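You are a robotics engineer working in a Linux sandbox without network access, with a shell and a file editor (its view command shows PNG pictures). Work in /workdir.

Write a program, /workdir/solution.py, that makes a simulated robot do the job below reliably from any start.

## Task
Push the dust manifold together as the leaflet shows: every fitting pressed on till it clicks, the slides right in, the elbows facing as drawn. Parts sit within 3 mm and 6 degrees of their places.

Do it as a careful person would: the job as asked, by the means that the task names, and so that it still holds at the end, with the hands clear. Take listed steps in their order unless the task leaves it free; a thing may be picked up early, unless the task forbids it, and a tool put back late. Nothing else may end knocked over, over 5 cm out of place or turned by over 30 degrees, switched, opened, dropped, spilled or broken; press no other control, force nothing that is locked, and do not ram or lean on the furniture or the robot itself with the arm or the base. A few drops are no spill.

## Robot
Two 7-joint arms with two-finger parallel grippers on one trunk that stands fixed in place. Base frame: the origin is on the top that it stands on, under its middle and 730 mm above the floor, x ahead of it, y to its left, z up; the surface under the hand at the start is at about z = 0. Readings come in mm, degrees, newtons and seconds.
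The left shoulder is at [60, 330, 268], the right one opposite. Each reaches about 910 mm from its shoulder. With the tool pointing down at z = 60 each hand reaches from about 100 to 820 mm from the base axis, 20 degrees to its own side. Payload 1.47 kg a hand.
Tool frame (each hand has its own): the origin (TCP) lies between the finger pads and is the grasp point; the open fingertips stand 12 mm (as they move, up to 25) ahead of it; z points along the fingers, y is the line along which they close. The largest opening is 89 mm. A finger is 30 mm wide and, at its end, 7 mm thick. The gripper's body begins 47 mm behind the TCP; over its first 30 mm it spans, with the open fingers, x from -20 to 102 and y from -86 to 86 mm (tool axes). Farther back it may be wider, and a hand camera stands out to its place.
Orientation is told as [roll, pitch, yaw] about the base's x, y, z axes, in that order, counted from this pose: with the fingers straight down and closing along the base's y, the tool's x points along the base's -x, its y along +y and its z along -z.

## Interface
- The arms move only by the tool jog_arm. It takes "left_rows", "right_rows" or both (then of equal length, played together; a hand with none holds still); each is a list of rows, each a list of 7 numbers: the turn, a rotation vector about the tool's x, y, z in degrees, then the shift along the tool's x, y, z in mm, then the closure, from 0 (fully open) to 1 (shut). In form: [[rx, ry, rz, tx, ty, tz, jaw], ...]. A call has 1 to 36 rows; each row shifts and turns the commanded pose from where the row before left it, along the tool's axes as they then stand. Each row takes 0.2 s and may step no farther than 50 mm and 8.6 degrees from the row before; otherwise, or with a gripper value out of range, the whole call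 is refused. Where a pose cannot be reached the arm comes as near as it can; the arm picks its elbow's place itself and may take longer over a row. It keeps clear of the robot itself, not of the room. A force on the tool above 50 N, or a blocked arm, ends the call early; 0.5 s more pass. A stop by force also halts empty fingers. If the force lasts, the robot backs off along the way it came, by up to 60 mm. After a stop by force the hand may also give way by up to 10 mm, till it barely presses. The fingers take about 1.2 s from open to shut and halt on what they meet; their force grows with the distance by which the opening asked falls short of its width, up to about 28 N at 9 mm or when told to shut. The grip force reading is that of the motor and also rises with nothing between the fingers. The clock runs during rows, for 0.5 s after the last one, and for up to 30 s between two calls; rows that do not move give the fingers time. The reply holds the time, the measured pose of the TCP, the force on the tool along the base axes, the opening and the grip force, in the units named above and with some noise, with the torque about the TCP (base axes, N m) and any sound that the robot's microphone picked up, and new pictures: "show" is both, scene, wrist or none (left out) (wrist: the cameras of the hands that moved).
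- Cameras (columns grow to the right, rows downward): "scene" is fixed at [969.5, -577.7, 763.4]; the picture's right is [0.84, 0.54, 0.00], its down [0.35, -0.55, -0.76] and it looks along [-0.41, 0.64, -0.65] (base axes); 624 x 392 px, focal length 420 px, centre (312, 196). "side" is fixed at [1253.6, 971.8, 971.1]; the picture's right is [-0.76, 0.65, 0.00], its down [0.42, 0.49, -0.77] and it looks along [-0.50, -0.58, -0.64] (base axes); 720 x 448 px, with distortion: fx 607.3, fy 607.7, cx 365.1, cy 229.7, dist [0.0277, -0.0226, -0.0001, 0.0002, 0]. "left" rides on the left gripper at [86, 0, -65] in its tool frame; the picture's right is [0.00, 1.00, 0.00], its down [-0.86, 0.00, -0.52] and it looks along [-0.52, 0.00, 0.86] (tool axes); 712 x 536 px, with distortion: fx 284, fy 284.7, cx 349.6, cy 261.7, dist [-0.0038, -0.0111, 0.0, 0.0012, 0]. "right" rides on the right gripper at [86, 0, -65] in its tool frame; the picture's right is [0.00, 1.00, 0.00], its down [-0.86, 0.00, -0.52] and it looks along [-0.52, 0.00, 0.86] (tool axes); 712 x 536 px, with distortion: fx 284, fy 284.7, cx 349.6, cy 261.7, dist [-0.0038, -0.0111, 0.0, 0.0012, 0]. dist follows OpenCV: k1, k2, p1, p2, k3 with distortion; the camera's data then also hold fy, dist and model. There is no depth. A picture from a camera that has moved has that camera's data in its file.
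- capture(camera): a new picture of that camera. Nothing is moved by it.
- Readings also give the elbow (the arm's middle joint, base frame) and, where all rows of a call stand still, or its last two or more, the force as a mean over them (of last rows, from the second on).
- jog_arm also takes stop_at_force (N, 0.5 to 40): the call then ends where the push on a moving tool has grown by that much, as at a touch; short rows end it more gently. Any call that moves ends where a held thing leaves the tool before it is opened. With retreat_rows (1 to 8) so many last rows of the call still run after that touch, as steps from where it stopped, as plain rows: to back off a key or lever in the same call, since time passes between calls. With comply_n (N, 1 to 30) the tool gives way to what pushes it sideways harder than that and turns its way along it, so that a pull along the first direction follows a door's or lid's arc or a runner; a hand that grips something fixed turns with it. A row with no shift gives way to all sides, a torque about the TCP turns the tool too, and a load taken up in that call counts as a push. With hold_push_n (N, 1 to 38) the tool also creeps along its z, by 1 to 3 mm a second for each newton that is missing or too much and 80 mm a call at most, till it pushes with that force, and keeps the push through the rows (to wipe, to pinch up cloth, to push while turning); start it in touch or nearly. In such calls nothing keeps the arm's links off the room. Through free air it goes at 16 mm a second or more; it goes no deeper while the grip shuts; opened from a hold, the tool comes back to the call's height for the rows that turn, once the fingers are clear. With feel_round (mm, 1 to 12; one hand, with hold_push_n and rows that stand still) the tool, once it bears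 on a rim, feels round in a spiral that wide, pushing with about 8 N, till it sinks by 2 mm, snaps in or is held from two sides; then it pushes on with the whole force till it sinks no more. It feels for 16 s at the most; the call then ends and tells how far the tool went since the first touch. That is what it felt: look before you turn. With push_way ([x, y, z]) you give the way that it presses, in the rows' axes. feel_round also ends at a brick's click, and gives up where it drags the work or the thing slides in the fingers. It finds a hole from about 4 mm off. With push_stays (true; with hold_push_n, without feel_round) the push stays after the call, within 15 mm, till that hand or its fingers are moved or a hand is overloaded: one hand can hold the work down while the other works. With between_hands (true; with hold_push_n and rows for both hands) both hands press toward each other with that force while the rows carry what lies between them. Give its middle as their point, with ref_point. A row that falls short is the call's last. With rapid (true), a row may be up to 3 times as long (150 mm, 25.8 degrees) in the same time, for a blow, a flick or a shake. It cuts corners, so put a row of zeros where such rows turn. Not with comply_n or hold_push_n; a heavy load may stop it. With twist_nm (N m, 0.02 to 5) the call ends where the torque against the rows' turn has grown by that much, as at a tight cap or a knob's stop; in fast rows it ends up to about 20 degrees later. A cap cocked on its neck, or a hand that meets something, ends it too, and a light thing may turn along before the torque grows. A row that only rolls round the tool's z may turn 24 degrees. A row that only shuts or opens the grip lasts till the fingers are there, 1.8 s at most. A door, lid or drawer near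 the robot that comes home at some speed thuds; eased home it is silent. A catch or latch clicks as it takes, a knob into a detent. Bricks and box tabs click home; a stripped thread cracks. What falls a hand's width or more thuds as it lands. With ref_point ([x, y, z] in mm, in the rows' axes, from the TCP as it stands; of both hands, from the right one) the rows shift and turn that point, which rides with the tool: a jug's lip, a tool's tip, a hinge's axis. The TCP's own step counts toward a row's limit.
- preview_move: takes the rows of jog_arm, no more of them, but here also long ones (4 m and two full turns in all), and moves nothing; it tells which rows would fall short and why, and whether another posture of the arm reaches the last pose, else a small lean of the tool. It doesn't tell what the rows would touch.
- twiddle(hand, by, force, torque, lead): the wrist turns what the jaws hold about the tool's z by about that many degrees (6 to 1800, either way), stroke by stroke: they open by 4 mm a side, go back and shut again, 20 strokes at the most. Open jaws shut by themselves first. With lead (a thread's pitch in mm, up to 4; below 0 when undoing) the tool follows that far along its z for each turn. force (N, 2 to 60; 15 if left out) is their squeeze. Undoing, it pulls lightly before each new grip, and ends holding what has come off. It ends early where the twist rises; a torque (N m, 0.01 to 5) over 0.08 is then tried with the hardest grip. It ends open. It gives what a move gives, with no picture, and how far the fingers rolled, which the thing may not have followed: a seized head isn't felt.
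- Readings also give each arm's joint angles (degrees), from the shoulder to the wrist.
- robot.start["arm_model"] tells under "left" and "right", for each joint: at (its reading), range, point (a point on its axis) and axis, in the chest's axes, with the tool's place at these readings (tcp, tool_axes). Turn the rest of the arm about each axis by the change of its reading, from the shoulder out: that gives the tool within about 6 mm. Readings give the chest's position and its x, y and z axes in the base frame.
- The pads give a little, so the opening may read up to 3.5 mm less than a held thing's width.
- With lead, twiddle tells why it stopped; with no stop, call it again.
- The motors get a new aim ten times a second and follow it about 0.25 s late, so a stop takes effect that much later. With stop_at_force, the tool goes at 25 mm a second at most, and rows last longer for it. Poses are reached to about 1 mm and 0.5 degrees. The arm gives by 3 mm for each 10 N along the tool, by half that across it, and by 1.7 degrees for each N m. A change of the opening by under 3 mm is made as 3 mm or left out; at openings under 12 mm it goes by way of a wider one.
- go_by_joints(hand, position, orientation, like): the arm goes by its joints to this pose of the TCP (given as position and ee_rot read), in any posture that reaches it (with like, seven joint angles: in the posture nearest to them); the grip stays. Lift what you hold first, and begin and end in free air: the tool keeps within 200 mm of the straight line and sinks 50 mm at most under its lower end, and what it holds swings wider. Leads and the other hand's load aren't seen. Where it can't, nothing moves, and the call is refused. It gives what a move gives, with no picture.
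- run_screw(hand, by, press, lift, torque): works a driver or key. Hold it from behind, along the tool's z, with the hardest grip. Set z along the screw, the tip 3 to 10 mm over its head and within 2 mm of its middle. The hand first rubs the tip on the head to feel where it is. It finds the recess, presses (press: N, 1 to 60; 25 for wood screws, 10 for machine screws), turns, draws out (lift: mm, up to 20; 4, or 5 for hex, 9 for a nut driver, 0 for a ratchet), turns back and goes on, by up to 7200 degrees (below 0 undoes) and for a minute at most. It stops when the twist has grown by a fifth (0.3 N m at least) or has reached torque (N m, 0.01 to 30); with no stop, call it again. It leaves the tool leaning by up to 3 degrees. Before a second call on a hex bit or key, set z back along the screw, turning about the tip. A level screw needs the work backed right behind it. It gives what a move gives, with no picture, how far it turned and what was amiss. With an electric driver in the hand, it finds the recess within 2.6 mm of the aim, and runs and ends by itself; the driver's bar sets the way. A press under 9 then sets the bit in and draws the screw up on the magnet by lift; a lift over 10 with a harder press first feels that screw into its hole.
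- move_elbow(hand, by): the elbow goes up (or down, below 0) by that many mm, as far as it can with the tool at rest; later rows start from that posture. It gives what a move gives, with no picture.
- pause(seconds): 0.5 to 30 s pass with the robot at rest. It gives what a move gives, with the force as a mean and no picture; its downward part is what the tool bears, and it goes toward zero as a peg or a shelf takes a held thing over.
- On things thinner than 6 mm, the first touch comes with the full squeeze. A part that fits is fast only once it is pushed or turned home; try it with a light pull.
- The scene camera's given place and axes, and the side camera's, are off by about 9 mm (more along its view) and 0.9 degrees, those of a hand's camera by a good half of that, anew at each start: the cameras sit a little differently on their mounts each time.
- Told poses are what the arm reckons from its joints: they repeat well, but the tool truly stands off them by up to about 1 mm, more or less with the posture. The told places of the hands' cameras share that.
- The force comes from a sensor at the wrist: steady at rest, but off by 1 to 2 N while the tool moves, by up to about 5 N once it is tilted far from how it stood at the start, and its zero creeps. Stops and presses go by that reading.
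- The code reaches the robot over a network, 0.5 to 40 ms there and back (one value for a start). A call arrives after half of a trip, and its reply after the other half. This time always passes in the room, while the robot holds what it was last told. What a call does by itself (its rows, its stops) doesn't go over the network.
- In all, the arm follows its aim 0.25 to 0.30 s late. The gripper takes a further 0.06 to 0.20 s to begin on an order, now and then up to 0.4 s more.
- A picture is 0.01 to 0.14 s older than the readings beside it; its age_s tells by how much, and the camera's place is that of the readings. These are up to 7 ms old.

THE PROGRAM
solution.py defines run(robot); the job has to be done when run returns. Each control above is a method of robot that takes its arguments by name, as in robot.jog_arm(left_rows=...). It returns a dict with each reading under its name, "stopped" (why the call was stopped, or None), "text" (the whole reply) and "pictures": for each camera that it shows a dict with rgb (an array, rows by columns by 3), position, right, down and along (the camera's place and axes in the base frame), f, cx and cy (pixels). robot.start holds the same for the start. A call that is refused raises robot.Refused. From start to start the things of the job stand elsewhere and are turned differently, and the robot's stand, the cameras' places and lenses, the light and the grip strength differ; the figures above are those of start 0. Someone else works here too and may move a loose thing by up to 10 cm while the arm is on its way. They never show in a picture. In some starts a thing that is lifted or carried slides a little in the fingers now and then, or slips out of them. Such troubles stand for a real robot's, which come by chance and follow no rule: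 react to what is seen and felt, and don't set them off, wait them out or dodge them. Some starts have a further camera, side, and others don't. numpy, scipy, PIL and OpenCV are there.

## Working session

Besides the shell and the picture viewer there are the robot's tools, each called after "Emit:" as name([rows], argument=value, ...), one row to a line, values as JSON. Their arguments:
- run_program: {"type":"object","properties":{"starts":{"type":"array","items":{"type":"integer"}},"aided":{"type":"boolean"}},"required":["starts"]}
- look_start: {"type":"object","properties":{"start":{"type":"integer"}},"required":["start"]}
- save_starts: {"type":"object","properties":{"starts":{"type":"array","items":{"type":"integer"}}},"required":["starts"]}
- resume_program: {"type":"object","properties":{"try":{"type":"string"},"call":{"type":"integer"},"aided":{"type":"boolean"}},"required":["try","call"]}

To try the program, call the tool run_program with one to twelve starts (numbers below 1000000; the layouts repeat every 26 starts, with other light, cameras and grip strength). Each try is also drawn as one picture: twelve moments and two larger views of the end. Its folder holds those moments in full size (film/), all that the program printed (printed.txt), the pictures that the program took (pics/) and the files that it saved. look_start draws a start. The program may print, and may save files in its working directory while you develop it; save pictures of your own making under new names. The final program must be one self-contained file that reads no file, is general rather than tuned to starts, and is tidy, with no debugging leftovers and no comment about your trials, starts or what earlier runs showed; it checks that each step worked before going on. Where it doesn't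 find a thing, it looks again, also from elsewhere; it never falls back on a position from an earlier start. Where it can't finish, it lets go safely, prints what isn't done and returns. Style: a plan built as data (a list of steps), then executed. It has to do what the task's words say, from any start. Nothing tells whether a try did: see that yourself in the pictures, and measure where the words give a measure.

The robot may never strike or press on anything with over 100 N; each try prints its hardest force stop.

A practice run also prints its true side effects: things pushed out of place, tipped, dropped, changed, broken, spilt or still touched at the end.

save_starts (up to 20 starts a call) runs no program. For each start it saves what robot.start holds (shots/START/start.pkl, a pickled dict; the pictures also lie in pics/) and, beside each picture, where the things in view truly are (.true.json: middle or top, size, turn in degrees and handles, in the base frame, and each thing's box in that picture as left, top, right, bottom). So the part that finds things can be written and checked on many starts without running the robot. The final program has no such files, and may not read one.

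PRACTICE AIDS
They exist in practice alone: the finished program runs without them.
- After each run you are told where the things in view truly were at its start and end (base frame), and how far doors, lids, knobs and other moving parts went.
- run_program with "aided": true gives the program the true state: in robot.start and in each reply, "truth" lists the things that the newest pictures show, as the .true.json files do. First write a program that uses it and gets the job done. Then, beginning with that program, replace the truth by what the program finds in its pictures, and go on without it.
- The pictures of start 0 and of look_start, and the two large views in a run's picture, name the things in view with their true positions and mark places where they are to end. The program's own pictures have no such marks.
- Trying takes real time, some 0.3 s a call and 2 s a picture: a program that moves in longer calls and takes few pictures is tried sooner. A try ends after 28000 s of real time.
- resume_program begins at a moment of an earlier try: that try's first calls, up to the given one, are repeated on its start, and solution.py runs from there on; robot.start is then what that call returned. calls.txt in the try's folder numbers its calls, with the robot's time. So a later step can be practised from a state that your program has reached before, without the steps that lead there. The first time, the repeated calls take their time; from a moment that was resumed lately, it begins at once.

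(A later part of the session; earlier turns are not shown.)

```bash
cd /workdir && cat src/f_vision.py src/g_find.py
```

```text
# ---------------------------------------------------------------- pictures

class Camera:
    """A camera, how it sits compared with what is told of it, and its latest cast of colour and brightness."""

    def __init__(self, name):
        self.name, self.mount, self.cast = name, np.eye(4), np.zeros(3)


class View:
    """A picture, the camera that took it and how much of it the robot covered."""
    BORDER, HEADINGS = 80, 8

    def __init__(self, picture, camera, robot_balls):
        self.picture, self.camera, self.robot_balls = picture, camera, robot_balls
        axes = np.transpose([picture["right"], picture["down"], picture["along"]])
        self.told = pose(picture["position"], Rotation.from_matrix(axes).as_matrix())
        self.focal = np.array([picture["f"], picture.get("fy", picture["f"])], float)
        self.centre = np.array([picture["cx"], picture["cy"]], float)
        self.size = np.array(picture["rgb"].shape[1::-1])
        self.lens = [float(k) for k in picture.get("dist", np.zeros(5))]
        self.image = cv2.GaussianBlur(np.sqrt(picture["rgb"].astype(np.float32) / 255), (0, 0), .7)
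        self.cast, self.covered_for, self.covered, self.cue_maps = camera.cast, None, None, {}

    @property
    def pose(self):
        return self.told @ self.camera.mount

    @property
    def eye(self):
        return self.pose[:3, 3]

    def local(self, points):
        return carry(inverse(self.pose), points)

    def pixels(self, local):
        """Where points in the camera's frame appear; those behind it land far outside the picture."""
        depth = np.maximum(local[..., 2], 1e-3)
        x, y = np.clip(local[..., 0] / depth, -50, 50), np.clip(local[..., 1] / depth, -50, 50)
        k1, k2, p1, p2, k3 = self.lens
        square = np.minimum(x * x + y * y, 1.3 * float(np.sum((self.size / 2 / self.focal) ** 2)))
        grown = 1 + square * (k1 + square * (k2 + square * k3)) + 2 * np.clip(p1 * y + p2 * x, -.1, .1)
        return np.stack([x * grown + p2 * square, y * grown + p1 * square], -1) * self.focal + self.centre

    def project(self, points):
        return self.pixels(self.local(points))

    def scale_at(self, point):
        """Pixels to a mm."""
        return self.focal[0] / max(self.local(point)[2], 30)

    @property
    def cover(self):
        """For each pixel, the depth at which the robot blocks it."""
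        if self.covered_for is not self.camera.mount:
            self.covered_for, self.covered = self.camera.mount, np.full(self.size[::-1], np.inf, np.float32)
            local, radii = self.local(self.robot_balls[:, :3]), self.robot_balls[:, 3]
            pixels, depths = self.pixels(local), local[:, 2]
            for i in np.argsort(-depths):
                if depths[i] > 1.5 * radii[i] and abs(pixels[i]).max() < 2000:
                    radius = self.focal[0] * radii[i] * np.linalg.norm(local[i]) / depths[i] ** 2
                    cv2.circle(self.covered, np.round(pixels[i]).astype(int).tolist(), int(radius) + 3, depths[i], -1)
        return self.covered

    def sees(self, points, things=()):
        """Which of the points are in the picture and hidden neither by the robot nor by the things."""
        local, eye = self.local(points), self.eye
        pixels = self.pixels(local)
        seen = np.all((pixels > 4) & (pixels < self.size - 5), axis=1) & (local[:, 2] > 20)
        seen[seen] = self.cover[tuple(pixels[seen, ::-1].astype(int).T)] > local[seen, 2]
        rays = unit(points - eye)
        for thing in things:
            off = thing.middle - eye
            near = seen & (off @ off - (rays @ off) ** 2 < thing.shape.radius ** 2)
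            if near.any():
                back = inverse(thing.pose)
                seen[near] = ~thing.shape.hides(carry(back, points[near]), carry(back, eye))
        return seen

    def tones(self):
        """The three measures by which paints are told apart, for each pixel."""
        red, green, blue = cv2.split(np.log(cv2.GaussianBlur(self.picture["rgb"], (0, 0), .8).astype(np.float32) + 8))
        return np.dstack([red - green, green - blue, (red + green + blue) / 3])

    def balance(self, things):
        """Takes out the picture's cast of colour and brightness, by the bare wood and the grey boards in it."""
        tones, casts = self.tones(), [np.tile(self.camera.cast, (20, 1))]
        for thing, (name, tone) in product(things, (("wood", (.21, .29, 5.15)), ("grey", (0, -.01, 4.7)))):
            points = carry(thing.pose, thing.shape.painted(name)[::20])
            columns, rows = np.round(self.project(points[self.sees(points, things)])).astype(int).T
            casts.append(tones[rows, columns] - tone)
        self.cast = self.camera.cast = np.median(np.vstack(casts), 0)
        self.cue_maps = {}
        self.__dict__.pop("paints", None)

    @cached_property
    def paints(self):
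        """For each paint and pixel, from 0 to 255, how well the two agree."""
        measures = list(zip(cv2.split(self.tones() - self.cast.astype(np.float32)), (.04, .04, .2)))
        return np.stack([(255 * np.prod([np.clip(.5 + np.minimum(value - low, high - value) / (2 * softness), 0, 1)
                                         for (value, softness), (low, high) in zip(measures, ranges)], 0)).astype(np.uint8)
                         for ranges in PAINTS.values()])

    @cached_property
    def edges(self):
        """For each heading and pixel, from 0 to 255, how clearly an edge runs that way."""
        dx, dy = (cv2.Sobel(self.image, cv2.CV_32F, *order, scale=1 / 8) for order in ((1, 0), (0, 1)))
        xx, yy, xy = (cv2.GaussianBlur(cv2.transform(a * b, np.ones((1, 3))), (0, 0), .8)
                      for a, b in ((dx, dx), (dy, dy), (dx, dy)))
        energy = xx + yy
        energy += .016 ** 2 + .3 * cv2.GaussianBlur(energy, (0, 0), 2.5)
        angles = 2 * np.pi * np.arange(self.HEADINGS) / self.HEADINGS
        return np.stack([(255 * np.maximum((yy - xx) * float(np.cos(a)) - 2 * xy * float(np.sin(a)), 0) / energy).astype(np.uint8)
                         for a in angles])

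    def cues(self, slack):
        """Half-size maps of the evidence for each heading of edge within so many pixels, and for each paint."""
        if slack not in self.cue_maps:
            disc = cv2.getStructuringElement(cv2.MORPH_ELLIPSE, (2 * slack + 1, 2 * slack + 1))
            edges = np.stack([cv2.GaussianBlur(cv2.dilate(edge, disc)[::2, ::2].astype(np.float32), (0, 0), .3 * slack)
                              for edge in self.edges])
            edges -= cv2.GaussianBlur(edges.mean(0), (0, 0), 1.5 * slack)
            maps = np.vstack([edges / 2, self.paints[:, ::2, ::2] * np.float32(.4) - 60]) * np.isinf(self.cover[::2, ::2])
            self.cue_maps[slack] = np.pad(maps.astype(np.int8), [(0, 0)] + 2 * [(self.BORDER, self.BORDER)])
        return self.cue_maps[slack]

    def nearest_edges(self, pixels, normals, width):
        """How far along each normal the likeliest edge lies, and how far it can be trusted."""
        offsets = np.arange(-np.ceil(2.5 * width + 1), np.ceil(2.5 * width + 1) + .1, .5)
        lines = (pixels[:, None] + offsets[:, None] * normals[:, None]).astype(np.float32)
        along = normals[:, None, ::-1].astype(np.float32) * np.float32([1.2, -1.2])
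        left, right = (cv2.remap(self.image, lines + aside, None, cv2.INTER_LINEAR, borderMode=cv2.BORDER_REPLICATE)
                       for aside in (along, -along))
        middle = (left + right) / 2
        slope = np.linalg.norm(middle[:, 2:] - middle[:, :-2], axis=2)
        skew = np.linalg.norm((left - right)[:, 2:-2], axis=2) / 2.4
        before, peak, after, offsets = slope[:, :-2], slope[:, 1:-1], slope[:, 2:], offsets[2:-2]
        trust = (peak >= before) * (peak > after) * peak ** 2 / (peak ** 2 + .018 ** 2 + 6 * skew ** 2)
        trust = trust * np.exp(-.5 * (offsets / width) ** 2)
        best = np.arange(len(pixels)), trust.argmax(1)
        bend = np.minimum(before[best] - 2 * peak[best] + after[best], -1e-9)
        return offsets[best[1]] + np.clip(.25 * (before[best] - after[best]) / bend, -.5, .5), trust[best]

    def measure(self, thing, others, slack, count):
        """For the thing's visible edge points: where they are, how a shift moves them, the misses and the trust."""
        points, tangents = thing.shape.edges(carry(inverse(thing.pose), self.eye), count)
        points, tangents = carry(thing.pose, points), tangents @ thing.pose[:3, :3].T
        seen = self.sees(points, others)
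        points, tangents = points[seen], tangents[seen]
        if not len(points):
            return points, points, np.zeros(0), np.zeros(0)
        pixels, *nudged = self.project(points + np.vstack([np.zeros(3), np.eye(3)])[:, None] * .01)
        rates = np.stack(nudged - pixels, 1) / .01
        normals = unit(np.einsum("ni,nij->nj", tangents, rates))[:, ::-1] * [1, -1]
        width = float(np.clip(slack * self.scale_at(points.mean(0)), .9, 14))
        misses, trust = self.nearest_edges(pixels, normals, width)
        return points, np.einsum("nij,nj->ni", rates, normals) / width, misses / width, trust


def twist(about, change):
    """A small shift and a turn about a point."""
    return shifted(turned_about(about, change[3:]), change[:3])


def refine(things, views, slacks, others=(), count=400, calibrate=False, stiffness=None):
    """Moves the things, and with calibrate the cameras on their mounts, until their edges meet those in the views."""
    cameras = list({view.camera: 0 for view in views}) if calibrate else []
    block = {owner: slice(6 * i, 6 * i + 6) for i, owner in enumerate(things + cameras)}
    damping = np.zeros((6 * len(block), 6 * len(block)))
    for thing in things:
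        damping[block[thing], block[thing]] = np.diag(thing.stiffness) if stiffness is None else stiffness
    for camera in cameras:
        damping[block[camera], block[camera]] = np.diag([.05] * 3 + [3] * 3)
    for slack in slacks:
        rates, misses, trusts = [], [], []
        for thing, view in product(things, views):
            points, pulls, miss, trust = view.measure(thing, [t for t in others if t is not thing], slack, count)
            rate = np.zeros((len(points), len(damping)))
            rate[:, block[thing]] = np.hstack([pulls, np.radians(np.cross(points - thing.middle, pulls))])
            if calibrate:
                axes = view.pose[:3, :3]
                rate[:, block[view.camera]] = -np.hstack([pulls @ axes, np.radians(np.cross(points - view.eye, pulls)) @ axes])
            rates.append(rate), misses.append(miss), trusts.append(trust)
        rates, misses, trusts = np.vstack(rates), np.concatenate(misses), np.concatenate(trusts)
        change = np.zeros(len(damping))
        for _ in range(5):
            weighted = rates.T * trusts / (1 + (misses - rates @ change) ** 2 / .6) ** 2
            change = np.linalg.solve(weighted @ rates + damping, weighted @ misses)
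        for thing in things:
            thing.pose = twist(thing.middle, change[block[thing]]) @ thing.pose
        for camera in cameras:
            camera.mount = camera.mount @ twist(np.zeros(3), change[block[camera]])


def support(thing, views, others=(), slack=.5):
    """From 0 to 1, how well the views bear out a thing's edges and paint; what cannot be seen earns little."""
    others = [other for other in others if other is not thing]
    edges, paints = [np.full(25, .25)], [np.full(5, .5)]
    for view in views:
        edges.append(view.measure(thing, others, slack, 300)[3])
        points, paint = thing.shape.skin(carry(inverse(thing.pose), view.eye), 80)
        points = carry(thing.pose, points)
        seen = view.sees(points, others)
        columns, rows = np.round(view.project(points[seen])).astype(int).T
        paints.append(view.paints[paint[seen], rows, columns] / 255)
    return np.concatenate(edges).mean() * np.sqrt(np.concatenate(paints).mean())


def scan(shape, poses, shifts, views, slack):
    """Shifts each pose to where the shape's sketch suits the views best; gives the poses and their scores."""
    scores = np.zeros((len(poses), len(shifts)), np.float32)
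    for view in views:
        maps = view.cues(int(np.clip(round(slack * view.scale_at(carry(poses, shape.middle).mean(0))), 1, 8)))
        height, width = maps.shape[1:]
        for start in range(0, len(poses), 250):
            frames = inverse(view.pose) @ poses[start:start + 250]
            edges, tangents, skin, paints = shape.sketch(unit(inverse(frames)[:, :3, 3] - shape.middle))
            pixels = view.pixels(carry(frames, np.hstack([edges, skin])))
            ahead = view.pixels(carry(frames, edges + tangents)) - pixels[:, :edges.shape[1]]
            headings = np.round(azimuth_of(ahead) * view.HEADINGS / 180).astype(int) % view.HEADINGS
            spots = np.clip(pixels / 2 + view.BORDER + .5, view.BORDER / 2, np.subtract((width, height), view.BORDER / 2 + 1))
            spots = spots.astype(int) @ (1, width) + np.hstack([headings, paints + view.HEADINGS]) * height * width
            middles = carry(frames, shape.middle)[:, None]
            moves = (view.pixels(middles + shifts @ view.pose[:3, :3]) - view.pixels(middles)) / 2
            moves = np.round(np.clip(moves, -view.BORDER / 2, view.BORDER / 2)).astype(int) @ (1, width)
            cells = spots.astype(np.int32)[..., None] + moves.astype(np.int32)[:, None]
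            scores[start:start + 250] += maps.ravel().take(cells).sum(1, dtype=np.int16)
    return shifted(poses, shifts[scores.argmax(1)]), scores.max(1) / (shape.SKETCH_EDGES + shape.SKETCH_SKIN) / len(views)


def distinct(shape, poses, scores, count, apart):
    """The best poses that differ from each other by so many mm."""
    corners = carry(poses, shape.middle + .6 * (shape.high - shape.low) * np.vstack([np.eye(3), -np.eye(3)]))
    scores, chosen = scores.copy(), []
    while len(chosen) < count and np.isfinite(scores.max()):
        chosen.append(scores.argmax())
        scores[np.linalg.norm(corners - corners[chosen[-1]], axis=2).mean(1) < apart] = -np.inf
    return chosen


# ---------------------------------------------------------------- finding things

CLOSING_IN = 3, 2.5, 2, 1.4, 1, .7


def grid(xs, ys, zs=(0,)):
    return np.stack(np.meshgrid(xs, ys, zs), -1).reshape(-1, 3).astype(float)


def yawed(rotations, step, span=360):
    """Each of the rotations, turned about the vertical in steps."""
    return (turn(np.arange(0, span, step)[:, None] * Z)[:, None] @ np.asarray(rotations)).reshape(-1, 3, 3)


def resting(shape, rotations, spots):
    """Poses in which the shape, turned each way, has its middle over each spot and its lowest point on it."""
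    places = -rotations @ shape.middle
    places[:, 2] = -(rotations[:, 2] @ shape.hull.T).min(1)
    return pose(places + spots[:, None], rotations).reshape(-1, 4, 4)


def best_fits(thing, poses, views, others, slacks):
    """Copies of the thing fitted from each of the poses, with their support, the best first."""
    fits = []
    for start in poses:
        fit = replace(thing, pose=start)
        refine([fit], views, slacks, others, count=200)
        fits.append((support(fit, views, others, slacks[-1]), fit))
    return sorted(fits, key=lambda pair: -pair[0])


def fits_of_large(thing, rotations, centre, reach, views, others, known=()):
    """The likeliest poses of a large thing within reach of a point on the bench, with those thought of before."""
    steps = np.arange(-reach // 60, reach // 60 + 1) * 60
    spots = grid(steps, steps)
    spots = spots[np.linalg.norm(spots, axis=1) < reach] + centre * (X + Y)
    shifts = grid(np.arange(-25, 26, 10), np.arange(-25, 26, 10))
    poses, scores = scan(thing.shape, resting(thing.shape, rotations, spots), shifts, views, 9)
    return best_fits(thing, [*known, *poses[distinct(thing.shape, poses, scores, 10, 25)]], views, others, (12, 8, 6, 4, 3))


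def stances(part):
    """Orientations spread over all that look different."""
    if part.is_round:
        return np.stack([swing(Z, axis) for axis in np.vstack([Z, -Z, level(np.arange(0, 360, 10)), spread(260)])])
    tilts = np.stack([swing(up, Z) for up in np.vstack([np.eye(3), -np.eye(3), spread(120)])])
    return yawed(tilts[azimuth_of(tilts[:, 2]) % 360 < 360 / part.sides], 15)


def look_alikes(part):
    """A part's pose, and those with its ends swapped, which can be mistaken for it."""
    flips = [X - Z] if part.kind == "elbow" else [X] if part.is_round else [X, Y]
    return [part.pose] + [part.pose @ turned_about(part.shape.middle, 180 * unit(axis)) for axis in flips]


def overlaps(a, b):
    """Whether two things, where they are thought to be, take up the same room."""
    if np.linalg.norm(a.middle - b.middle) > a.shape.radius + b.shape.radius:
        return False
    a, b = sorted((a, b), key=lambda thing: thing.shape.radius)
    apart = b.shape.tree.query(carry(inverse(b.pose) @ a.pose, evenly(a.shape.points, 150)), distance_upper_bound=4)[0]
    return np.isfinite(apart).mean() > .3


def views_of(point, views, others, count):
    """The views that show a point best, from directions that differ."""
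    views = [view for view in views if view.sees(point[None], others)[0]]
    rays = unit([view.eye - point for view in views]).reshape(-1, 3)
    merits, chosen = np.array([min(view.scale_at(point), 1.6) * view.local(point)[2] / np.linalg.norm(view.eye - point)
                               for view in views]), []
    for _ in range(min(count, len(views))):
        chosen.append(merits.argmax())
        merits *= np.minimum(angle_between(rays, rays[chosen[-1]]) / 40, 1)
    return [views[i] for i in dict.fromkeys(chosen)]


def votes(points, views, others=()):
    """For each paint and point, from 0 to 1, how far the views agree that the point has that paint."""
    sums, weights = np.zeros((len(PAINTS), len(points)), np.float32), np.full(len(points), .7)
    for view in views:
        seen = view.sees(points, others)
        columns, rows = np.round(view.project(points[seen])).astype(int).T
        weight = np.minimum((350 / np.linalg.norm(points[seen] - view.eye, axis=1)) ** 3, 1.5)
        sums[:, seen] += view.paints[:, rows, columns] * weight / 255
        weights[seen] += weight
    return sums / weights


def slot_shade(gate, views, others):
    """How much darker a gate is where its slot should be than above and below; nan where no view shows that side well."""
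    face = carry(gate.pose, grid(np.linspace(-.8, .8, 9) * gate.radius, [-gate.radius - 8], (17, np.mean(SLOT), 26.7)))
    shades, weights = [], []
    for view in views:
        pixels = view.project(face).reshape(-1, 3, 2).astype(np.float32)
        seen = view.sees(face, others).reshape(-1, 3).all(1)
        along, up = unit(pixels[-1, 1] - pixels[0, 1]), pixels[4, 2] - pixels[4, 0]
        height = abs(along[0] * up[1] - along[1] * up[0]) / 2
        if seen.sum() > 3 and height > 2.2 and angle_between(view.eye - gate.middle, -gate.pose[:3, 1]) < 72:
            light = np.log(cv2.remap(view.image, pixels, None, cv2.INTER_LINEAR).max(2) + .02)[seen]
            shades.append(2 * np.median(light[:, ::2].min(1) - light[:, 1]))
            weights.append(seen.sum() * height ** 2)
    return np.average(shades, weights=weights) if shades else np.nan
```

```bash
cd /workdir && cat src/h_bench.py
```

```text
def slanted(azimuth, *choices):
    """Directions of view that lean from straight down by so many degrees, toward an azimuth changed by so many."""
    return [level(azimuth + change) * np.tan(np.radians(lean)) - Z for lean, change in choices]


SURE, FAIRLY_SURE = .42, .33
PLAIN, SHADED = .08, .2


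class Bench:
    """What stands where, as far as the cameras have shown it."""

    def __init__(self, rig):
        self.rig = rig
        self.chamber, self.leaflet = Thing("chamber", chamber_shape()), Thing("leaflet", leaflet_shape())
        self.boards, self.pegs = [], []
        self.parts = all_parts()

    @property
    def loose(self):
        return [part for part in self.parts.values() if part.pose is not None and not part.fitted]

    def things(self, but=None):
        return [thing for thing in [self.chamber, self.leaflet, *self.pegs, *self.loose] if thing is not but]

    def obstacles(self, but=None):
        return Obstacles(self.things(but) + self.boards)

    def balanced(self, views):
        views = [view for view in views if view]
        for view in views:
            view.balance([self.chamber, *self.boards])
        return views

    def nearest_arms(self, point):
        return sorted(self.rig.arms, key=lambda arm: np.linalg.norm(arm.linkage.shoulder - point))

    def calibrate(self, camera, views, offsets):
        """Finds the chamber anew in one camera's views and by it how that camera sits; tells how sure that is."""
        views, trials = [view for view in views if view.camera is camera], [(.36, np.eye(4), self.chamber.pose)]
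        for offset in offsets:
            camera.mount = pose(offset)
            fit = fits_of_large(self.chamber, yawed([np.eye(3)], 6), self.chamber.middle, 100, views, [])[0][1]
            refine([fit], views, (8, 6, 5, 4, 3, 3, 2, 2, 1.2, .8), calibrate=True)
            trials.append((support(fit, views, slack=1), camera.mount, fit.pose))
            if trials[-1][0] > .5:
                break
        sureness, camera.mount, self.chamber.pose = max(trials, key=lambda trial: trial[0])
        return sureness

    def find_leaflet_and_boards(self, views):
        near, known = self.chamber.middle, [] if self.leaflet.pose is None else [self.leaflet.pose]
        upright_or_fallen = yawed([np.eye(3), turn(-110.5 * X)], 5)
        self.leaflet.pose = fits_of_large(self.leaflet, upright_or_fallen, near, 420, views, [self.chamber], known)[0][1].pose
        known, self.boards = [board.pose for board in self.boards], []
        for sureness, fit in fits_of_large(Thing("board", board_shape()), yawed([np.eye(3)], 6, 180), near, 560, views,
                                           [self.chamber, self.leaflet], known):
            if sureness > .25 and all(np.linalg.norm(fit.middle - board.middle) > 240 for board in self.boards):
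                self.boards = (self.boards + [fit])[:2]

    def find_large_things(self, views, scene):
        self.chamber.pose = from_scene = fits_of_large(self.chamber, yawed([np.eye(3)], 6), 450 * X, 560, [scene], [])[0][1].pose
        for camera in dict.fromkeys(view.camera for view in views):
            self.calibrate(camera, views, [np.zeros(3)])
        scene.camera.mount = inverse(scene.told) @ self.chamber.pose @ inverse(from_scene) @ scene.told
        self.find_leaflet_and_boards(self.balanced(views + [scene]))

    def first_look(self):
        """Finds the large things while the arms stay where they are, since nothing is known yet of what is near them."""
        for arm in self.rig.arms:
            if arm.tool[2, 3] < 345:
                arm.move(shifted(arm.aim, (350 - arm.tool[2, 3]) * Z), step=30)
        views = [view for arm in self.rig.arms for view in arm.look_round()]
        self.find_large_things(views, self.rig.look(Camera("scene")))
        self.rig.obstacles = Obstacles([self.leaflet], floor=95)
        return views

    def tour(self, turned=0):
        """Pictures of the chamber from both hands, and of each board and what lies round it from four sides."""
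        views = []
        for arm in self.rig.arms:
            arm.other.park()
            for board in self.boards:
                if self.nearest_arms(board.middle)[0] is arm:
                    leans = (28, 0), (28, 25), (28, -25), (15, 0), (3, 0), (40, 180)
                    views += [arm.look_at(board.middle, slanted(azimuth_of(board.pose[:3, 0]) + turned + side, *leans), 330)
                              for side in (0, 90, 180, 270)]
            ahead = azimuth_of(self.chamber.middle - arm.linkage.shoulder) + turned / 2
            for side in (-110, 0, 110):
                leans = (25, 0), (25, 40), (25, -40), (45, 0), (50, -side / 2), (55, -side)
                views.append(arm.look_at(self.chamber.middle, slanted(ahead + side, *leans), 210))
        return self.balanced(views)

    def take_stock(self, views):
        """Works out from the views how the hands' cameras sit and where everything is."""
        for camera in dict.fromkeys(view.camera for view in views):
            if self.calibrate(camera, views, np.vstack([np.zeros(3), 11 * spread(10)])) < .4:
                raise Halt(f"the {camera.name} camera cannot make out the chamber")
        refine([self.chamber], views, (2, 1.2, .8), calibrate=True)
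        self.find_leaflet_and_boards(self.balanced(views))
        self.find_parts(self.parts.values(), self.balanced(views), self.chamber.middle, 800)
        refine([self.chamber, *self.boards, *self.loose], views, (1, .7, .6), self.things(), calibrate=True)
        pegs = [board.pose @ pose(rotation=turn(yaw * Z)) for board in self.boards for yaw in (0, 180)]
        self.pegs = [fit for _, fit in best_fits(Thing("pegs", pegs_shape()), pegs, views, self.things(), (1.5, 1))[:1]]

    def floor_at(self, points):
        """The height of the surface under points, leaving out the boards."""
        return DECK * np.all(abs(carry(inverse(self.chamber.pose), points)[..., :2]) < (150, 90), axis=-1)

    def free_spots(self, part):
        """Level places on the bench or a board where a part can be stood, and how much room there is round each."""
        feet = np.vstack([np.zeros(3)] + [arm.linkage.shoulder * (X + Y) for arm in self.rig.arms])
        standing = np.vstack([feet] + [carry(thing.pose, thing.shape.hull) for thing in (self.chamber, *self.boards)])
        borders = ConvexHull(standing[:, :2]).equations
        spots = grid(np.arange(0, 900, 15), np.arange(-800, 800, 15))
        spots = spots[(spots[:, :2] @ borders[:, :2].T + borders[:, 2]).max(1) < -65]
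        taken = np.vstack([carry(thing.pose, thing.shape.cloud[::5]) for thing in self.things(but=part)])
        room = np.minimum(cKDTree(taken[:, :2]).query(spots[:, :2])[0], cdist(spots, feet).min(1) - 110)
        reach = np.linalg.norm(part.shape.hull[:, :2], axis=1).max()
        for board in self.boards:
            beyond = (abs(carry(inverse(board.pose), spots)[:, :2]) - board.shape.high[:2]).max(1)
            spots[beyond < 0, 2], room[abs(beyond) < reach + 4] = board.shape.high[2], 0
        return spots[room > reach + 18], room[room > reach + 18] - reach

    def best_fit(self, part, poses, views, others):
        """The best supported fit of a part, from these poses, that doesn't reach into what it lies on."""
        fits = [(sureness, fit) for sureness, fit in best_fits(part, poses, views, others, CLOSING_IN)
                if carry(fit.pose, part.shape.hull)[:, 2].min() > self.floor_at(fit.middle) - 4]
        return fits[0] if fits else (0.0, replace(part, pose=poses[0]))

    def fit_at(self, part, seed, views, others):
        """The best fit of a part whose own colour shows at the seed."""
        poses = resting(part.shape, stances(part), (seed * (X + Y) + self.floor_at(seed) * Z)[None])
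        poses = shifted(poses, (seed - carry(poses, part.shape.painted(part.colour).mean(0))) * (X + Y))
        steps = np.arange(-20, 21, 5)
        poses, scores = scan(part.shape, poses, grid(steps, steps, (0, 9)), views[:4], 3.5)
        poses = poses[distinct(part.shape, poses, scores, 40, 4)]
        poses, scores = scan(part.shape, poses, grid(*[(-3, -1.5, 0, 1.5, 3)] * 3), views, 2.5)
        sureness, fit = self.best_fit(part, poses[distinct(part.shape, poses, scores, 6, 6)], views, others)
        return self.best_fit(part, look_alikes(fit), views, others) if sureness > .2 else (sureness, fit)

    def find_parts(self, parts, views, centre, reach):
        """Looks for parts in the views, within reach of a point. Each gets its leads, and the best of them as its pose."""
        missing, steps = list(parts), np.arange(-reach, reach + 1, 5)
        others = [thing for thing in self.things() if thing not in missing]
        points = grid(steps, steps, (10, 18, 26, 34, 44, 56)) + centre * (X + Y)
        points[:, 2] += self.floor_at(points)
        points = points[votes(points, views)[[list(PAINTS).index(part.colour) for part in missing]].max(0) > .1]
        points = points[Obstacles(others).tree.query(points, distance_upper_bound=9)[0] > 9]
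        evidence, fits = dict(zip(PAINTS, votes(points, views, [self.chamber, self.leaflet]))), []

        def accept(least):
            for sureness, fit, part in sorted(fits, key=lambda entry: -entry[0]):
                if sureness > least and part in missing and not any(overlaps(fit, other) for other in others):
                    part.pose = fit.pose
                    missing.remove(part), others.append(part)
                    apart = part.shape.tree.query(carry(inverse(part.pose), points), distance_upper_bound=12)[0]
                    evidence[part.colour][apart < 12] = 0

        for colour in dict.fromkeys(part.colour for part in parts):
            for _ in range(30):
                rivals = [part for part in missing if part.colour == colour]
                if not rivals or evidence[colour].max(initial=0) < .25:
                    break
                seed = points[evidence[colour].argmax()]
                evidence[colour][np.linalg.norm((points - seed)[:, :2], axis=1) < 24] = 0
                best_views = views_of(seed, views, [self.chamber, self.leaflet], 6)
                fits += [(*self.fit_at(part, seed, best_views, others), part) for part in rivals if best_views]
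                accept(.42)
        accept(.27)
        for sureness, fit, part in sorted(fits, key=lambda entry: -entry[0]):
            known = [lead.middle for lead in part.leads] + ([] if part in missing else [part.middle])
            if sureness > .2 and all(np.linalg.norm(fit.middle - place) > 60 for place in known):
                part.leads.append(fit)
        return [part for part in parts if part not in missing]

    def look_closely(self, point, azimuths, lean=35):
        """Pictures of a point from near by, toward each azimuth, by whichever arm gets there."""
        leans = [(lean, 0), (lean, 25), (lean, -25), (lean - 12, 0), (lean, 55), (lean, -55), (12, 0)]
        self.rig.obstacles, views = self.obstacles(), []
        for arm in self.nearest_arms(point):
            arm.other.park()
            for azimuth in azimuths[len(views):]:
                views += self.balanced([arm.look_at(point, slanted(azimuth, *leans), 195)
                                        or arm.look_at(point, slanted(azimuth, *leans, (50, 110), (50, -110)), 300)])
            if views:
                break
        return views

    def confirm(self, part):
        """Takes a close look where a part is thought to be; tells whether it is there, and corrects its pose."""
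        ahead = azimuth_of(part.middle - self.nearest_arms(part.middle)[0].linkage.shoulder)
        views = self.look_closely(part.middle, [ahead - 55, ahead + 55])
        sureness, fit = self.best_fit(part, look_alikes(part), views, self.things(part)) if views else (0.0, part)
        if sureness < SURE and views:
            views += self.look_closely(part.middle, [ahead + 180])
            if self.find_parts([part], views, part.middle, 150):
                sureness, fit = self.best_fit(part, look_alikes(part), views, self.things(part))
        if sureness < FAIRLY_SURE or any(overlaps(fit, other) for other in self.things(part) if other.stiffness is LEVEL):
            return False
        part.pose = fit.pose
        self.follow_neighbours(part, views)
        return part.kind != "gate" or self.find_slot(part, views)

    def follow_neighbours(self, part, views):
        """Corrects the poses of the loose parts round one, which may have been nudged or moved."""
        astray = []
        for other in self.loose:
            if other is not part and np.linalg.norm(other.middle - part.middle) < 140:
                seen = views_of(other.middle, views, [self.chamber, self.leaflet], 3)
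                if len(seen) > 1:
                    sureness, fit = self.best_fit(other, [other.pose], seen, self.things(other))
                    if sureness > FAIRLY_SURE:
                        other.pose = fit.pose
                    else:
                        astray.append(other)
        if astray:
            self.find_parts(astray, views, part.middle, 220)

    def find_slot(self, gate, views):
        """Turns a gate's pose so that its slot is on the right side; tells whether the slot could be made out."""
        sides = [gate.pose @ pose(rotation=turn(90 * quarter * Z)) for quarter in range(4)]
        unvisited = [side for side in sides if abs(side[2, 1]) < .7]
        while True:
            shades = np.array([slot_shade(replace(gate, pose=side), views, self.things(gate)) for side in sides])
            plain = shades < PLAIN
            if np.nanmax(shades, initial=0) > SHADED or plain.sum() == 3:
                gate.pose = sides[np.nanargmax(shades) if np.nanmax(shades) > SHADED else plain.argmin()]
                return True
            unvisited = [side for side in unvisited if not any(side is other for other in compress(sides, plain))]
            if not unvisited:
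                return False
            views = views + self.look_closely(gate.middle, [azimuth_of(unvisited.pop()[:3, 1])], 50)

    def locate(self, part):
        """Makes sure of a part's pose; where it isn't as thought, follows other leads and then searches the bench anew."""
        for search in range(3):
            if search:
                self.rig.obstacles, part.leads = Obstacles(self.things(), floor=60), []
                self.find_parts([part], self.tour(turned=45 * search), self.chamber.middle, 800)
            for _ in range(4):
                if part.pose is not None and self.confirm(part):
                    return
                part.pose = part.leads.pop(0).pose if part.leads else None
        raise Halt(f"the {part.name} is nowhere to be seen")
```

```bash
cd /workdir && cat src/i_plan.py; cat dev_head.py e7.py t13.py
```

```text
# ---------------------------------------------------------------- choosing grips

PLAY, STAND_OFF, LIFT = 11.0, 65.0, 70.0


def hand_gaps(obstacles, tools, openings):
    """The gap between the gripper and the obstacles, for each pose of the tool and opening."""
    gaps = np.zeros(len(tools))
    for opening in np.unique(openings):
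        which = openings == opening
        gaps[which] = obstacles.gap(carry_balls(tools[which], gripper_balls(opening)), enough=7)
    return gaps


def backed(tools, by):
    return tools @ pose(-by * Z)


class Grips:
    """The ways to hold a part: poses of the tool in the part's frame, with their widths and costs."""
    OFFSETS = [(13, 0, 0), (8, 0, .1), (3, 0, .9), (9, 6, .4), (9, -6, .4), (4, 7, 1.1), (4, -7, 1.1), (9, 11, 1), (9, -11, 1)]

    def __init__(self, part):
        tools, widths, costs = [], [], []
        for handle in part.handles:
            for across in np.array(handle.directions):
                first = unit(np.cross(across, np.cross(across, Z + 1e-3 * X)))
                ways = turn(np.arange(0, 360, 15)[:, None] * across) @ first
                ways = ways[ways[:, 0] > -.01] if part.is_round else ways
                for sign, (depth, aside, cost) in product((1, -1), self.OFFSETS):
                    rotations = np.stack([np.cross(sign * across, ways), np.tile(sign * across, (len(ways), 1)), ways], -1)
                    tools.append(pose(handle.centre, rotations) @ pose((aside, 0, depth - fingertip(handle.width))))
                    widths += [handle.width] * len(ways)
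                    costs += [handle.cost + cost] * len(ways)
        self.tools, self.widths, self.costs = np.vstack(tools), np.array(widths), np.array(costs)
        self.body, self.checked = Obstacles([replace(part, pose=np.eye(4))], floor=-1e3), np.zeros(len(costs), bool)

    def sound(self, which):
        """Which of these grips leave the fingers clear of the rest of the part, shut and on their way."""
        new = np.unique(which[~self.checked[which]])
        self.checked[new] = True
        for back, wider, least in ((0, 2.6, 0), (0, PLAY, 1), (22, PLAY, 1), (44, PLAY, 1)):
            clear = hand_gaps(self.body, backed(self.tools[new], back), self.widths[new] + wider) > least
            self.costs[new[~clear]], new = np.inf, new[clear]
        return self.costs[which] < np.inf

    def shun(self, index):
        """Makes a grip that has failed, and those like it, less likely to be chosen."""
        alike = np.einsum("nij,ij->n", abs(self.tools[:, :3, :3]), abs(self.tools[index, :3, :3])) > 2.8
        self.costs[alike & (self.widths == self.widths[index])] += 1.5


@dataclass
class Hold:
    """One arm holding a part at one pose. The empty hand comes or goes backed off, the full one along the route."""
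    arm: Arm
    grip: int
    at: np.ndarray
    tool: np.ndarray
    route: np.ndarray
    empty_posture: np.ndarray
    full_posture: np.ndarray
    cost: float


@dataclass
class Move:
    """The holds through which a part goes: picked up, perhaps given and taken, and then seated or stood on the bench."""
    holds: list
    extra: float = 0.0
    seats: bool = True

    @property
    def cost(self):
        return self.extra + sum(hold.cost for hold in self.holds)


def cheapest(moves):
    return sorted(moves, key=lambda move: move.cost)[:1]


class Planner:
    """Works out how a part gets from where it lies to its seat."""

    def __init__(self, bench, part):
        self.bench, self.part, self.grips = bench, part, Grips(part)

    def spins(self, frame):
        """The poses that count as the same; for a round part, one of them has its y level."""
        if not self.part.is_round:
            return frame[None]
        up = frame[2, :3] + 1e-6 * X
        return frame @ pose(rotation=turn((azimuth_of(up) + np.arange(0, 360, 15))[:, None] * Z))

    def reachable(self, tools, route):
        """For each arm, the postures for the empty and the full hand and their cost, infinite where out of reach."""
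        for arm in self.bench.rig.arms:
            wrists = np.linalg.norm(tools[:, :3, 3] - 247 * tools[:, :3, 2] - arm.linkage.shoulder, axis=1)
            which, costs = np.flatnonzero(wrists < 740), np.full(len(tools), np.inf)
            postures = np.zeros((2, len(tools), 7))
            if len(which):
                hand = rough_gripper_balls(45)
                there, costs[which] = arm.postures_for(tools[which], hand, least=6, tries=4, touching=True)
                for i, ends in enumerate((backed(tools[which], STAND_OFF), shifted(tools[which], route[-1]))):
                    postures[i, which], reached = arm.linkage.solve(ends, there, 8)
                    reached &= abs(postures[i, which] - there).max(1) < 40
                    reached &= arm.clearance(postures[i, which], hand, touching=True) > 6
                    costs[which] += np.where(reached, arm.linkage.strain(postures[i, which]) / 2, np.inf)
            yield arm, postures, costs

    def holds(self, poses, route, lean, grips=None, most=1200):
        """The best hold for each arm and grip, over some poses of the part, with the tool at most so far from upright."""
        grips = np.arange(len(self.grips.tools)) if grips is None else np.array(sorted(set(grips)), int)
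        at, grip = (index.ravel() for index in np.meshgrid(np.arange(len(poses)), grips))
        tools = poses[at] @ self.grips.tools[grip]
        leans = angle_between(tools[:, :3, 2], -Z)
        costs = np.where(leans < lean, self.grips.costs[grip] / 2 + 2.5 * (leans / lean) ** 2, np.inf)
        order = np.argsort(costs + np.random.default_rng(0).uniform(0, 1.5, len(costs)))[:np.isfinite(costs).sum()]
        obstacles, best, kept = self.bench.rig.obstacles, {}, 0
        for start in range(0, len(order), 600):
            batch = order[start:start + 600]
            batch = batch[self.grips.sound(grip[batch])]
            gaps = np.full(len(batch), np.inf)
            stations = [(0, 0 * Z, PLAY), (0, 0 * Z, 2), (30, 0 * Z, PLAY), (STAND_OFF, 0 * Z, PLAY)]
            for back, shift, wider in stations + [(0, shift, 2) for shift in route]:
                placed = shifted(backed(tools[batch], back), shift)
                gaps = np.minimum(gaps, hand_gaps(obstacles, placed, self.grips.widths[grip[batch]] + wider))
                batch, gaps = batch[gaps > .7], gaps[gaps > .7]
            for arm, postures, strains in self.reachable(tools[batch], route):
                totals = costs[batch] + strains / 2 + 3 * (1 - gaps / 7) ** 2
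                for i, empty, full, total in zip(batch, *postures, totals):
                    if total < getattr(best.get((arm, grip[i])), "cost", np.inf):
                        best[arm, grip[i]] = Hold(arm, grip[i], poses[at[i]], tools[i], route, empty, full, total)
            kept += len(batch)
            if kept > most and best:
                break
        return sorted(best.values(), key=lambda hold: hold.cost)

    def on_bench(self, poses, grips=None):
        return self.holds(poses, np.array([.5, 1])[:, None] * LIFT * Z, 65, grips)

    def on_seat(self, grips=None):
        seat = self.bench.chamber.pose @ self.part.seat
        route = np.array([.3, .6, 1])[:, None] * LIFT * Z
        if self.part.kind == "slide":
            out = -(2 * self.part.radius + 17) * seat[:3, 1]
            route = np.array([out / 2, out, out + 45 * Z])
        return self.holds(self.spins(seat), route, 100, grips)

    def carries(self, picks, ends):
        """The cheapest move in which one hand takes the part all the way, as a list of none or one."""
        ends = {(hold.arm, hold.grip): hold for hold in ends}
        moves = [Move([hold, ends[hold.arm, hold.grip]]) for hold in picks if (hold.arm, hold.grip) in ends]
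        return cheapest(moves)

    def varied(self, holds, count):
        """The best holds, with no more than two of any one orientation of the grip."""
        kept, seen = [], Counter()
        for hold in holds:
            key = hold.arm, self.grips.widths[hold.grip], tuple(np.round(self.grips.tools[hold.grip, :3, 1:3].ravel() * 2.5))
            seen[key] += 1
            if seen[key] <= 2:
                kept.append(hold)
        return kept[:count]

    def gaps_between_hands(self, given, taken, spin):
        """For one grip and each of several others, how near the two grippers come as the part changes hands."""
        tools, widths = inverse(self.grips.tools[given]) @ spin @ self.grips.tools[taken], self.grips.widths[taken]
        gaps, width = np.full(len(taken), np.inf), self.grips.widths[given]
        stations = [(0, 2, 0, 2), (0, 2, 0, PLAY), (0, PLAY, 0, 2)]
        stations += [station for back in (20, 45) for station in ((0, 2, back, PLAY), (back, PLAY, 0, 2))]
        for giver_back, giver_wider, taker_back, taker_wider in stations:
            giver = gripper_balls(width + giver_wider) - [0, 0, giver_back, 0]
            for i in np.flatnonzero(gaps > 2):
                taker = carry_balls(backed(tools[i], taker_back), gripper_balls(widths[i] + taker_wider))
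                gaps[i] = min(gaps[i], gap_between(taker, giver))
        return gaps

    def meeting(self, pick, end, spin):
        """The giver's and the taker's hold where they can meet, low over the bench; None if there is no such place."""
        grips = self.grips.tools[pick.grip], spin @ self.grips.tools[end.grip]
        things = [thing.middle for thing in (self.bench.chamber, *self.bench.boards)]
        spots = np.array([(a + b) / 2 * (X + Y) + height * Z for a, b in combinations_with_replacement(things, 2)
                          for height in (130, 200, 280)])
        chance = np.random.default_rng(0)
        poses = pose(chance.choice(spots, 12000), Rotation.random(12000, chance).as_matrix()) @ pose(-self.part.shape.middle)
        costs = poses[:, 2, 3] / 150
        for hold, grip in zip((pick, end), grips):
            tools = poses @ grip
            wrists = tools[:, :3, 3] - 247 * tools[:, :3, 2] - hold.arm.linkage.shoulder
            costs += (angle_between(tools[:, :3, 2], -Z) / 75) ** 4 + np.maximum(abs(np.linalg.norm(wrists, axis=1) - 480) - 120, 0) / 60
            costs += angle_between(tools[:, :3, 2] - Z / 2, wrists * (X + Y) - 400 * Z) / 70
        order = np.argsort(costs)[:120]
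        poses, costs, holds = poses[order], costs[order] / 2, []
        for hold, grip in zip((pick, end), grips):
            tools, hand = poses @ grip, rough_gripper_balls(self.grips.widths[hold.grip] + PLAY)
            there, strains = hold.arm.postures_for(tools, hand, least=15, tries=4)
            away, reached = hold.arm.linkage.solve(backed(tools, STAND_OFF), there, 8)
            costs += np.where(reached & (hold.arm.clearance(away, hand) > 15), strains / 2, np.inf)
            holds.append([Hold(hold.arm, hold.grip, tool @ inverse(self.grips.tools[hold.grip]), tool, None, *postures, 0)
                          for tool, *postures in zip(tools, away, there)])
        for i in np.argsort(costs)[:np.isfinite(costs).sum()]:
            giver, taker = holds[0][i], holds[1][i]
            gaps = [gap_between(a.arm.linkage.balls(posture)[1], b.arm.balls(b.full_posture))
                    for a, b in ((giver, taker), (taker, giver)) for posture in (a.full_posture, a.empty_posture)]
            if min(gaps) > 20:
                return replace(giver, cost=costs[i] / 2), taker
        return None

    def handovers(self, picks, ends):
        """The cheapest move in which the part changes hands in the air, as a list of none or one."""
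        pairs = []
        spins = pose(rotation=turn(np.arange(0, 360 if self.part.is_round else 1, 90)[:, None] * Z))
        for arm in self.bench.rig.arms:
            takers = self.varied([hold for hold in ends if hold.arm is not arm], 60 // len(spins))
            for pick, spin in product(self.varied([hold for hold in picks if hold.arm is arm], 70 // len(spins)), spins):
                gaps = self.gaps_between_hands(pick.grip, [hold.grip for hold in takers], spin)
                pairs += [(pick.cost + end.cost + max(7 - gap, 0) / 2, pick, end, spin) for end, gap in zip(takers, gaps) if gap > 2]
        moves, tried = [], Counter()
        for cost, pick, end, spin in sorted(pairs, key=lambda pair: pair[0]):
            tried.update([id(pick), id(end)])
            if max(tried[id(pick)], tried[id(end)]) <= 2 and len(moves) < 3 and tried["meetings"] < 14:
                tried["meetings"] += 1
                if met := self.meeting(pick, end, spin):
                    moves.append(Move([pick, *met, end], cost - pick.cost - end.cost + 1))
        return cheapest(moves)

    def stands(self, near):
        """For a few free spots near the given points, the poses in which the part stands upright there."""
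        spots, room = self.bench.free_spots(self.part)
        costs = np.maximum(cdist(spots, near), 420).max(1) / 70 - np.minimum(room, 75) / 25
        for _ in range(min(5, len(spots))):
            spot = spots[costs.argmin()]
            costs += np.maximum(90 - np.linalg.norm(spots - spot, axis=1), 0)
            yield pose(spot, yawed([np.eye(3)], 30))

    def relays(self, picks, seats, way):
        """The cheapest move that stands the part where one hand can take it on to its seat, as a list of none or one."""
        takers = [seats[0].arm] + ([picks[0].arm] if way == self.carries else self.bench.rig.arms)
        for poses in self.stands([arm.linkage.shoulder for arm in takers]):
            stood = self.on_bench(poses, [hold.grip for hold in picks] if way == self.carries else None)
            for move in way(picks, stood):
                onward = self.carries(self.on_bench(self.spins(move.holds[-1].at), [hold.grip for hold in seats]), seats)
                if onward:
                    return [replace(move, extra=move.extra + onward[0].cost + 1, seats=False)]
        return []

    def picks(self):
        self.bench.rig.obstacles = self.bench.obstacles(but=self.part)
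        return self.on_bench(self.spins(self.part.pose))

    def next_move(self):
        """The best move of the part toward its seat, or None."""
        picks = self.picks()
        moves = self.carries(picks, self.on_seat([hold.grip for hold in picks]))
        seats = self.on_seat() if picks and not (moves and moves[0].cost < 6) else []
        for search, worth in ((lambda: self.relays(picks, seats, self.carries), 6), (lambda: self.handovers(picks, seats), 7),
                              (lambda: self.relays(picks, seats, self.handovers), 13)):
            if seats and not (moves and moves[0].cost < worth):
                moves = cheapest(moves + search())
        return moves[0] if moves else None
import builtins, pickle, time
_f = open("log.txt", "w")
def print(*a): builtins.print(*a, file=_f, flush=True)
np.set_printoptions(precision=1, suppress=True, linewidth=200)
_call = Rig.call
def _logged(self, control, **k):
    t0 = self.reading['t']
    try:
        r = _call(self, control, **k)
    except Halt as e:
        print('   REFUSED', control, e); raise
    R = self.reading; side = k.get('hand') or ('left' if 'left_rows' in k else 'right')
    extra = [l for l in R['text'].split('\n') if not l.startswith(('left_', 'right_', 'chest', 't:', 'left joints', 'right joints'))]
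    rows = k.get(side + '_rows')
    print('     %6.1f' % R['t'], control[:3], side[0], R[side + '_position'], 'F', R[side + '_wrist_force'], 'w', R[side + '_opening'], {a: b for a, b in k.items() if a in ('stop_at_force', 'hold_push_n', 'feel_round', 'comply_n')} or '',
          ('dq %.0f' % abs(np.array(k['like']) - R[side + '_joint angles']).max() + ' q ' + str(np.round(R[side + '_joint angles']).astype(int))) if 'like' in k else '', r or '', *extra)
    return r
Rig.call = _logged
LOG=[]; TRUTH={}; TAG=['round']
def _look(rig,cam):
    r=rig.robot.capture(camera=cam.name)
    for t in r.get('truth',[]): TRUTH[t['name']]=t
    LOG.append(dict(pic=r['pictures'][cam.name],side=cam.name,tag=TAG[0],reading={k:v for k,v in rig.reading.items() if k not in('pictures','arm_model','truth')}))
    return View(r['pictures'][cam.name], cam, np.vstack([mast_balls()] + [arm.outline() for arm in rig.arms]))
Rig.look=_look
def run(robot):
  try: go(robot)
  finally: pickle.dump(({k:v for k,v in robot.start.items() if k!='pictures'},LOG,TRUTH),open('log.pkl','wb'))
def go(robot):
    t0=time.time(); rig=Rig(robot)
    for t in robot.start.get('truth',[]): TRUTH[t['name']]=t
    b=Bench(rig); b.first_look(); print([(t.name,t.middle) for t in b.fixtures],time.time()-t0)
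    TAG[0]='tour'; print(len(b.tour()),'views',time.time()-t0)
from dev import *
import sys
ORDER=['adaptor','cap']+[c+' '+k for k in('gate','slide') for c in('blue','yellow','red')]+[c+' '+k for k in('riser','elbow') for c in('small','medium','large')]
class R0: pass
def world(s):
    P,B,S=pickle.load(open(f'world/{s}.pkl','rb')); r=R0(); r.start=S; rig=Rig(r); b=Bench(rig)
    b.chamber.pose=P['chamber']; b.leaflet.pose=P['leaflet']; b.pegs=[Thing('pegs',pegs_shape(),P['pegs'])]; b.boards=[Thing('board',board_shape(),x) for x in B]
    for p in b.parts.values(): p.pose=P[p.name]
    return b
def desc(h): return '%s g%d w%.0f lean %.0f c%.1f'%(h.arm.side[0],h.grip,0,angle_between(h.tool[:3,2],-Z),h.cost)
if __name__=='__main__':
  for s in sys.argv[2:][int(sys.argv[1])::2]:
    b=world(s); out=[]
    for n in ORDER:
        p=b.parts[n]; t=time.time()
        if p.pose is not None:
            pl=Planner(b,p); m=pl.next_move()
            txt=('%.1f '%m.cost+('' if m.seats else 'REST ')+' '.join('%s%.0f/%.0f'%(h.arm.side[0],pl.grips.widths[h.grip],angle_between(h.tool[:3,2],-Z)) for h in m.holds)+(' z%.0f'%m.holds[1].at[2,3] if len(m.holds)>2 else '')) if m else 'NONE picks %d'%len(pl.picks())
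            if not m or m.cost>5 or not m.seats: out.append('%s t%.0f %s %.0fs'%(n,angle_between(p.pose[:3,2],Z),txt,time.time()-t))
        p.fitted=True; b.chamber.shape=b.chamber.shape.joined(p.shape,p.seat)
    print(s,'\n   '.join(out),flush=True)
```

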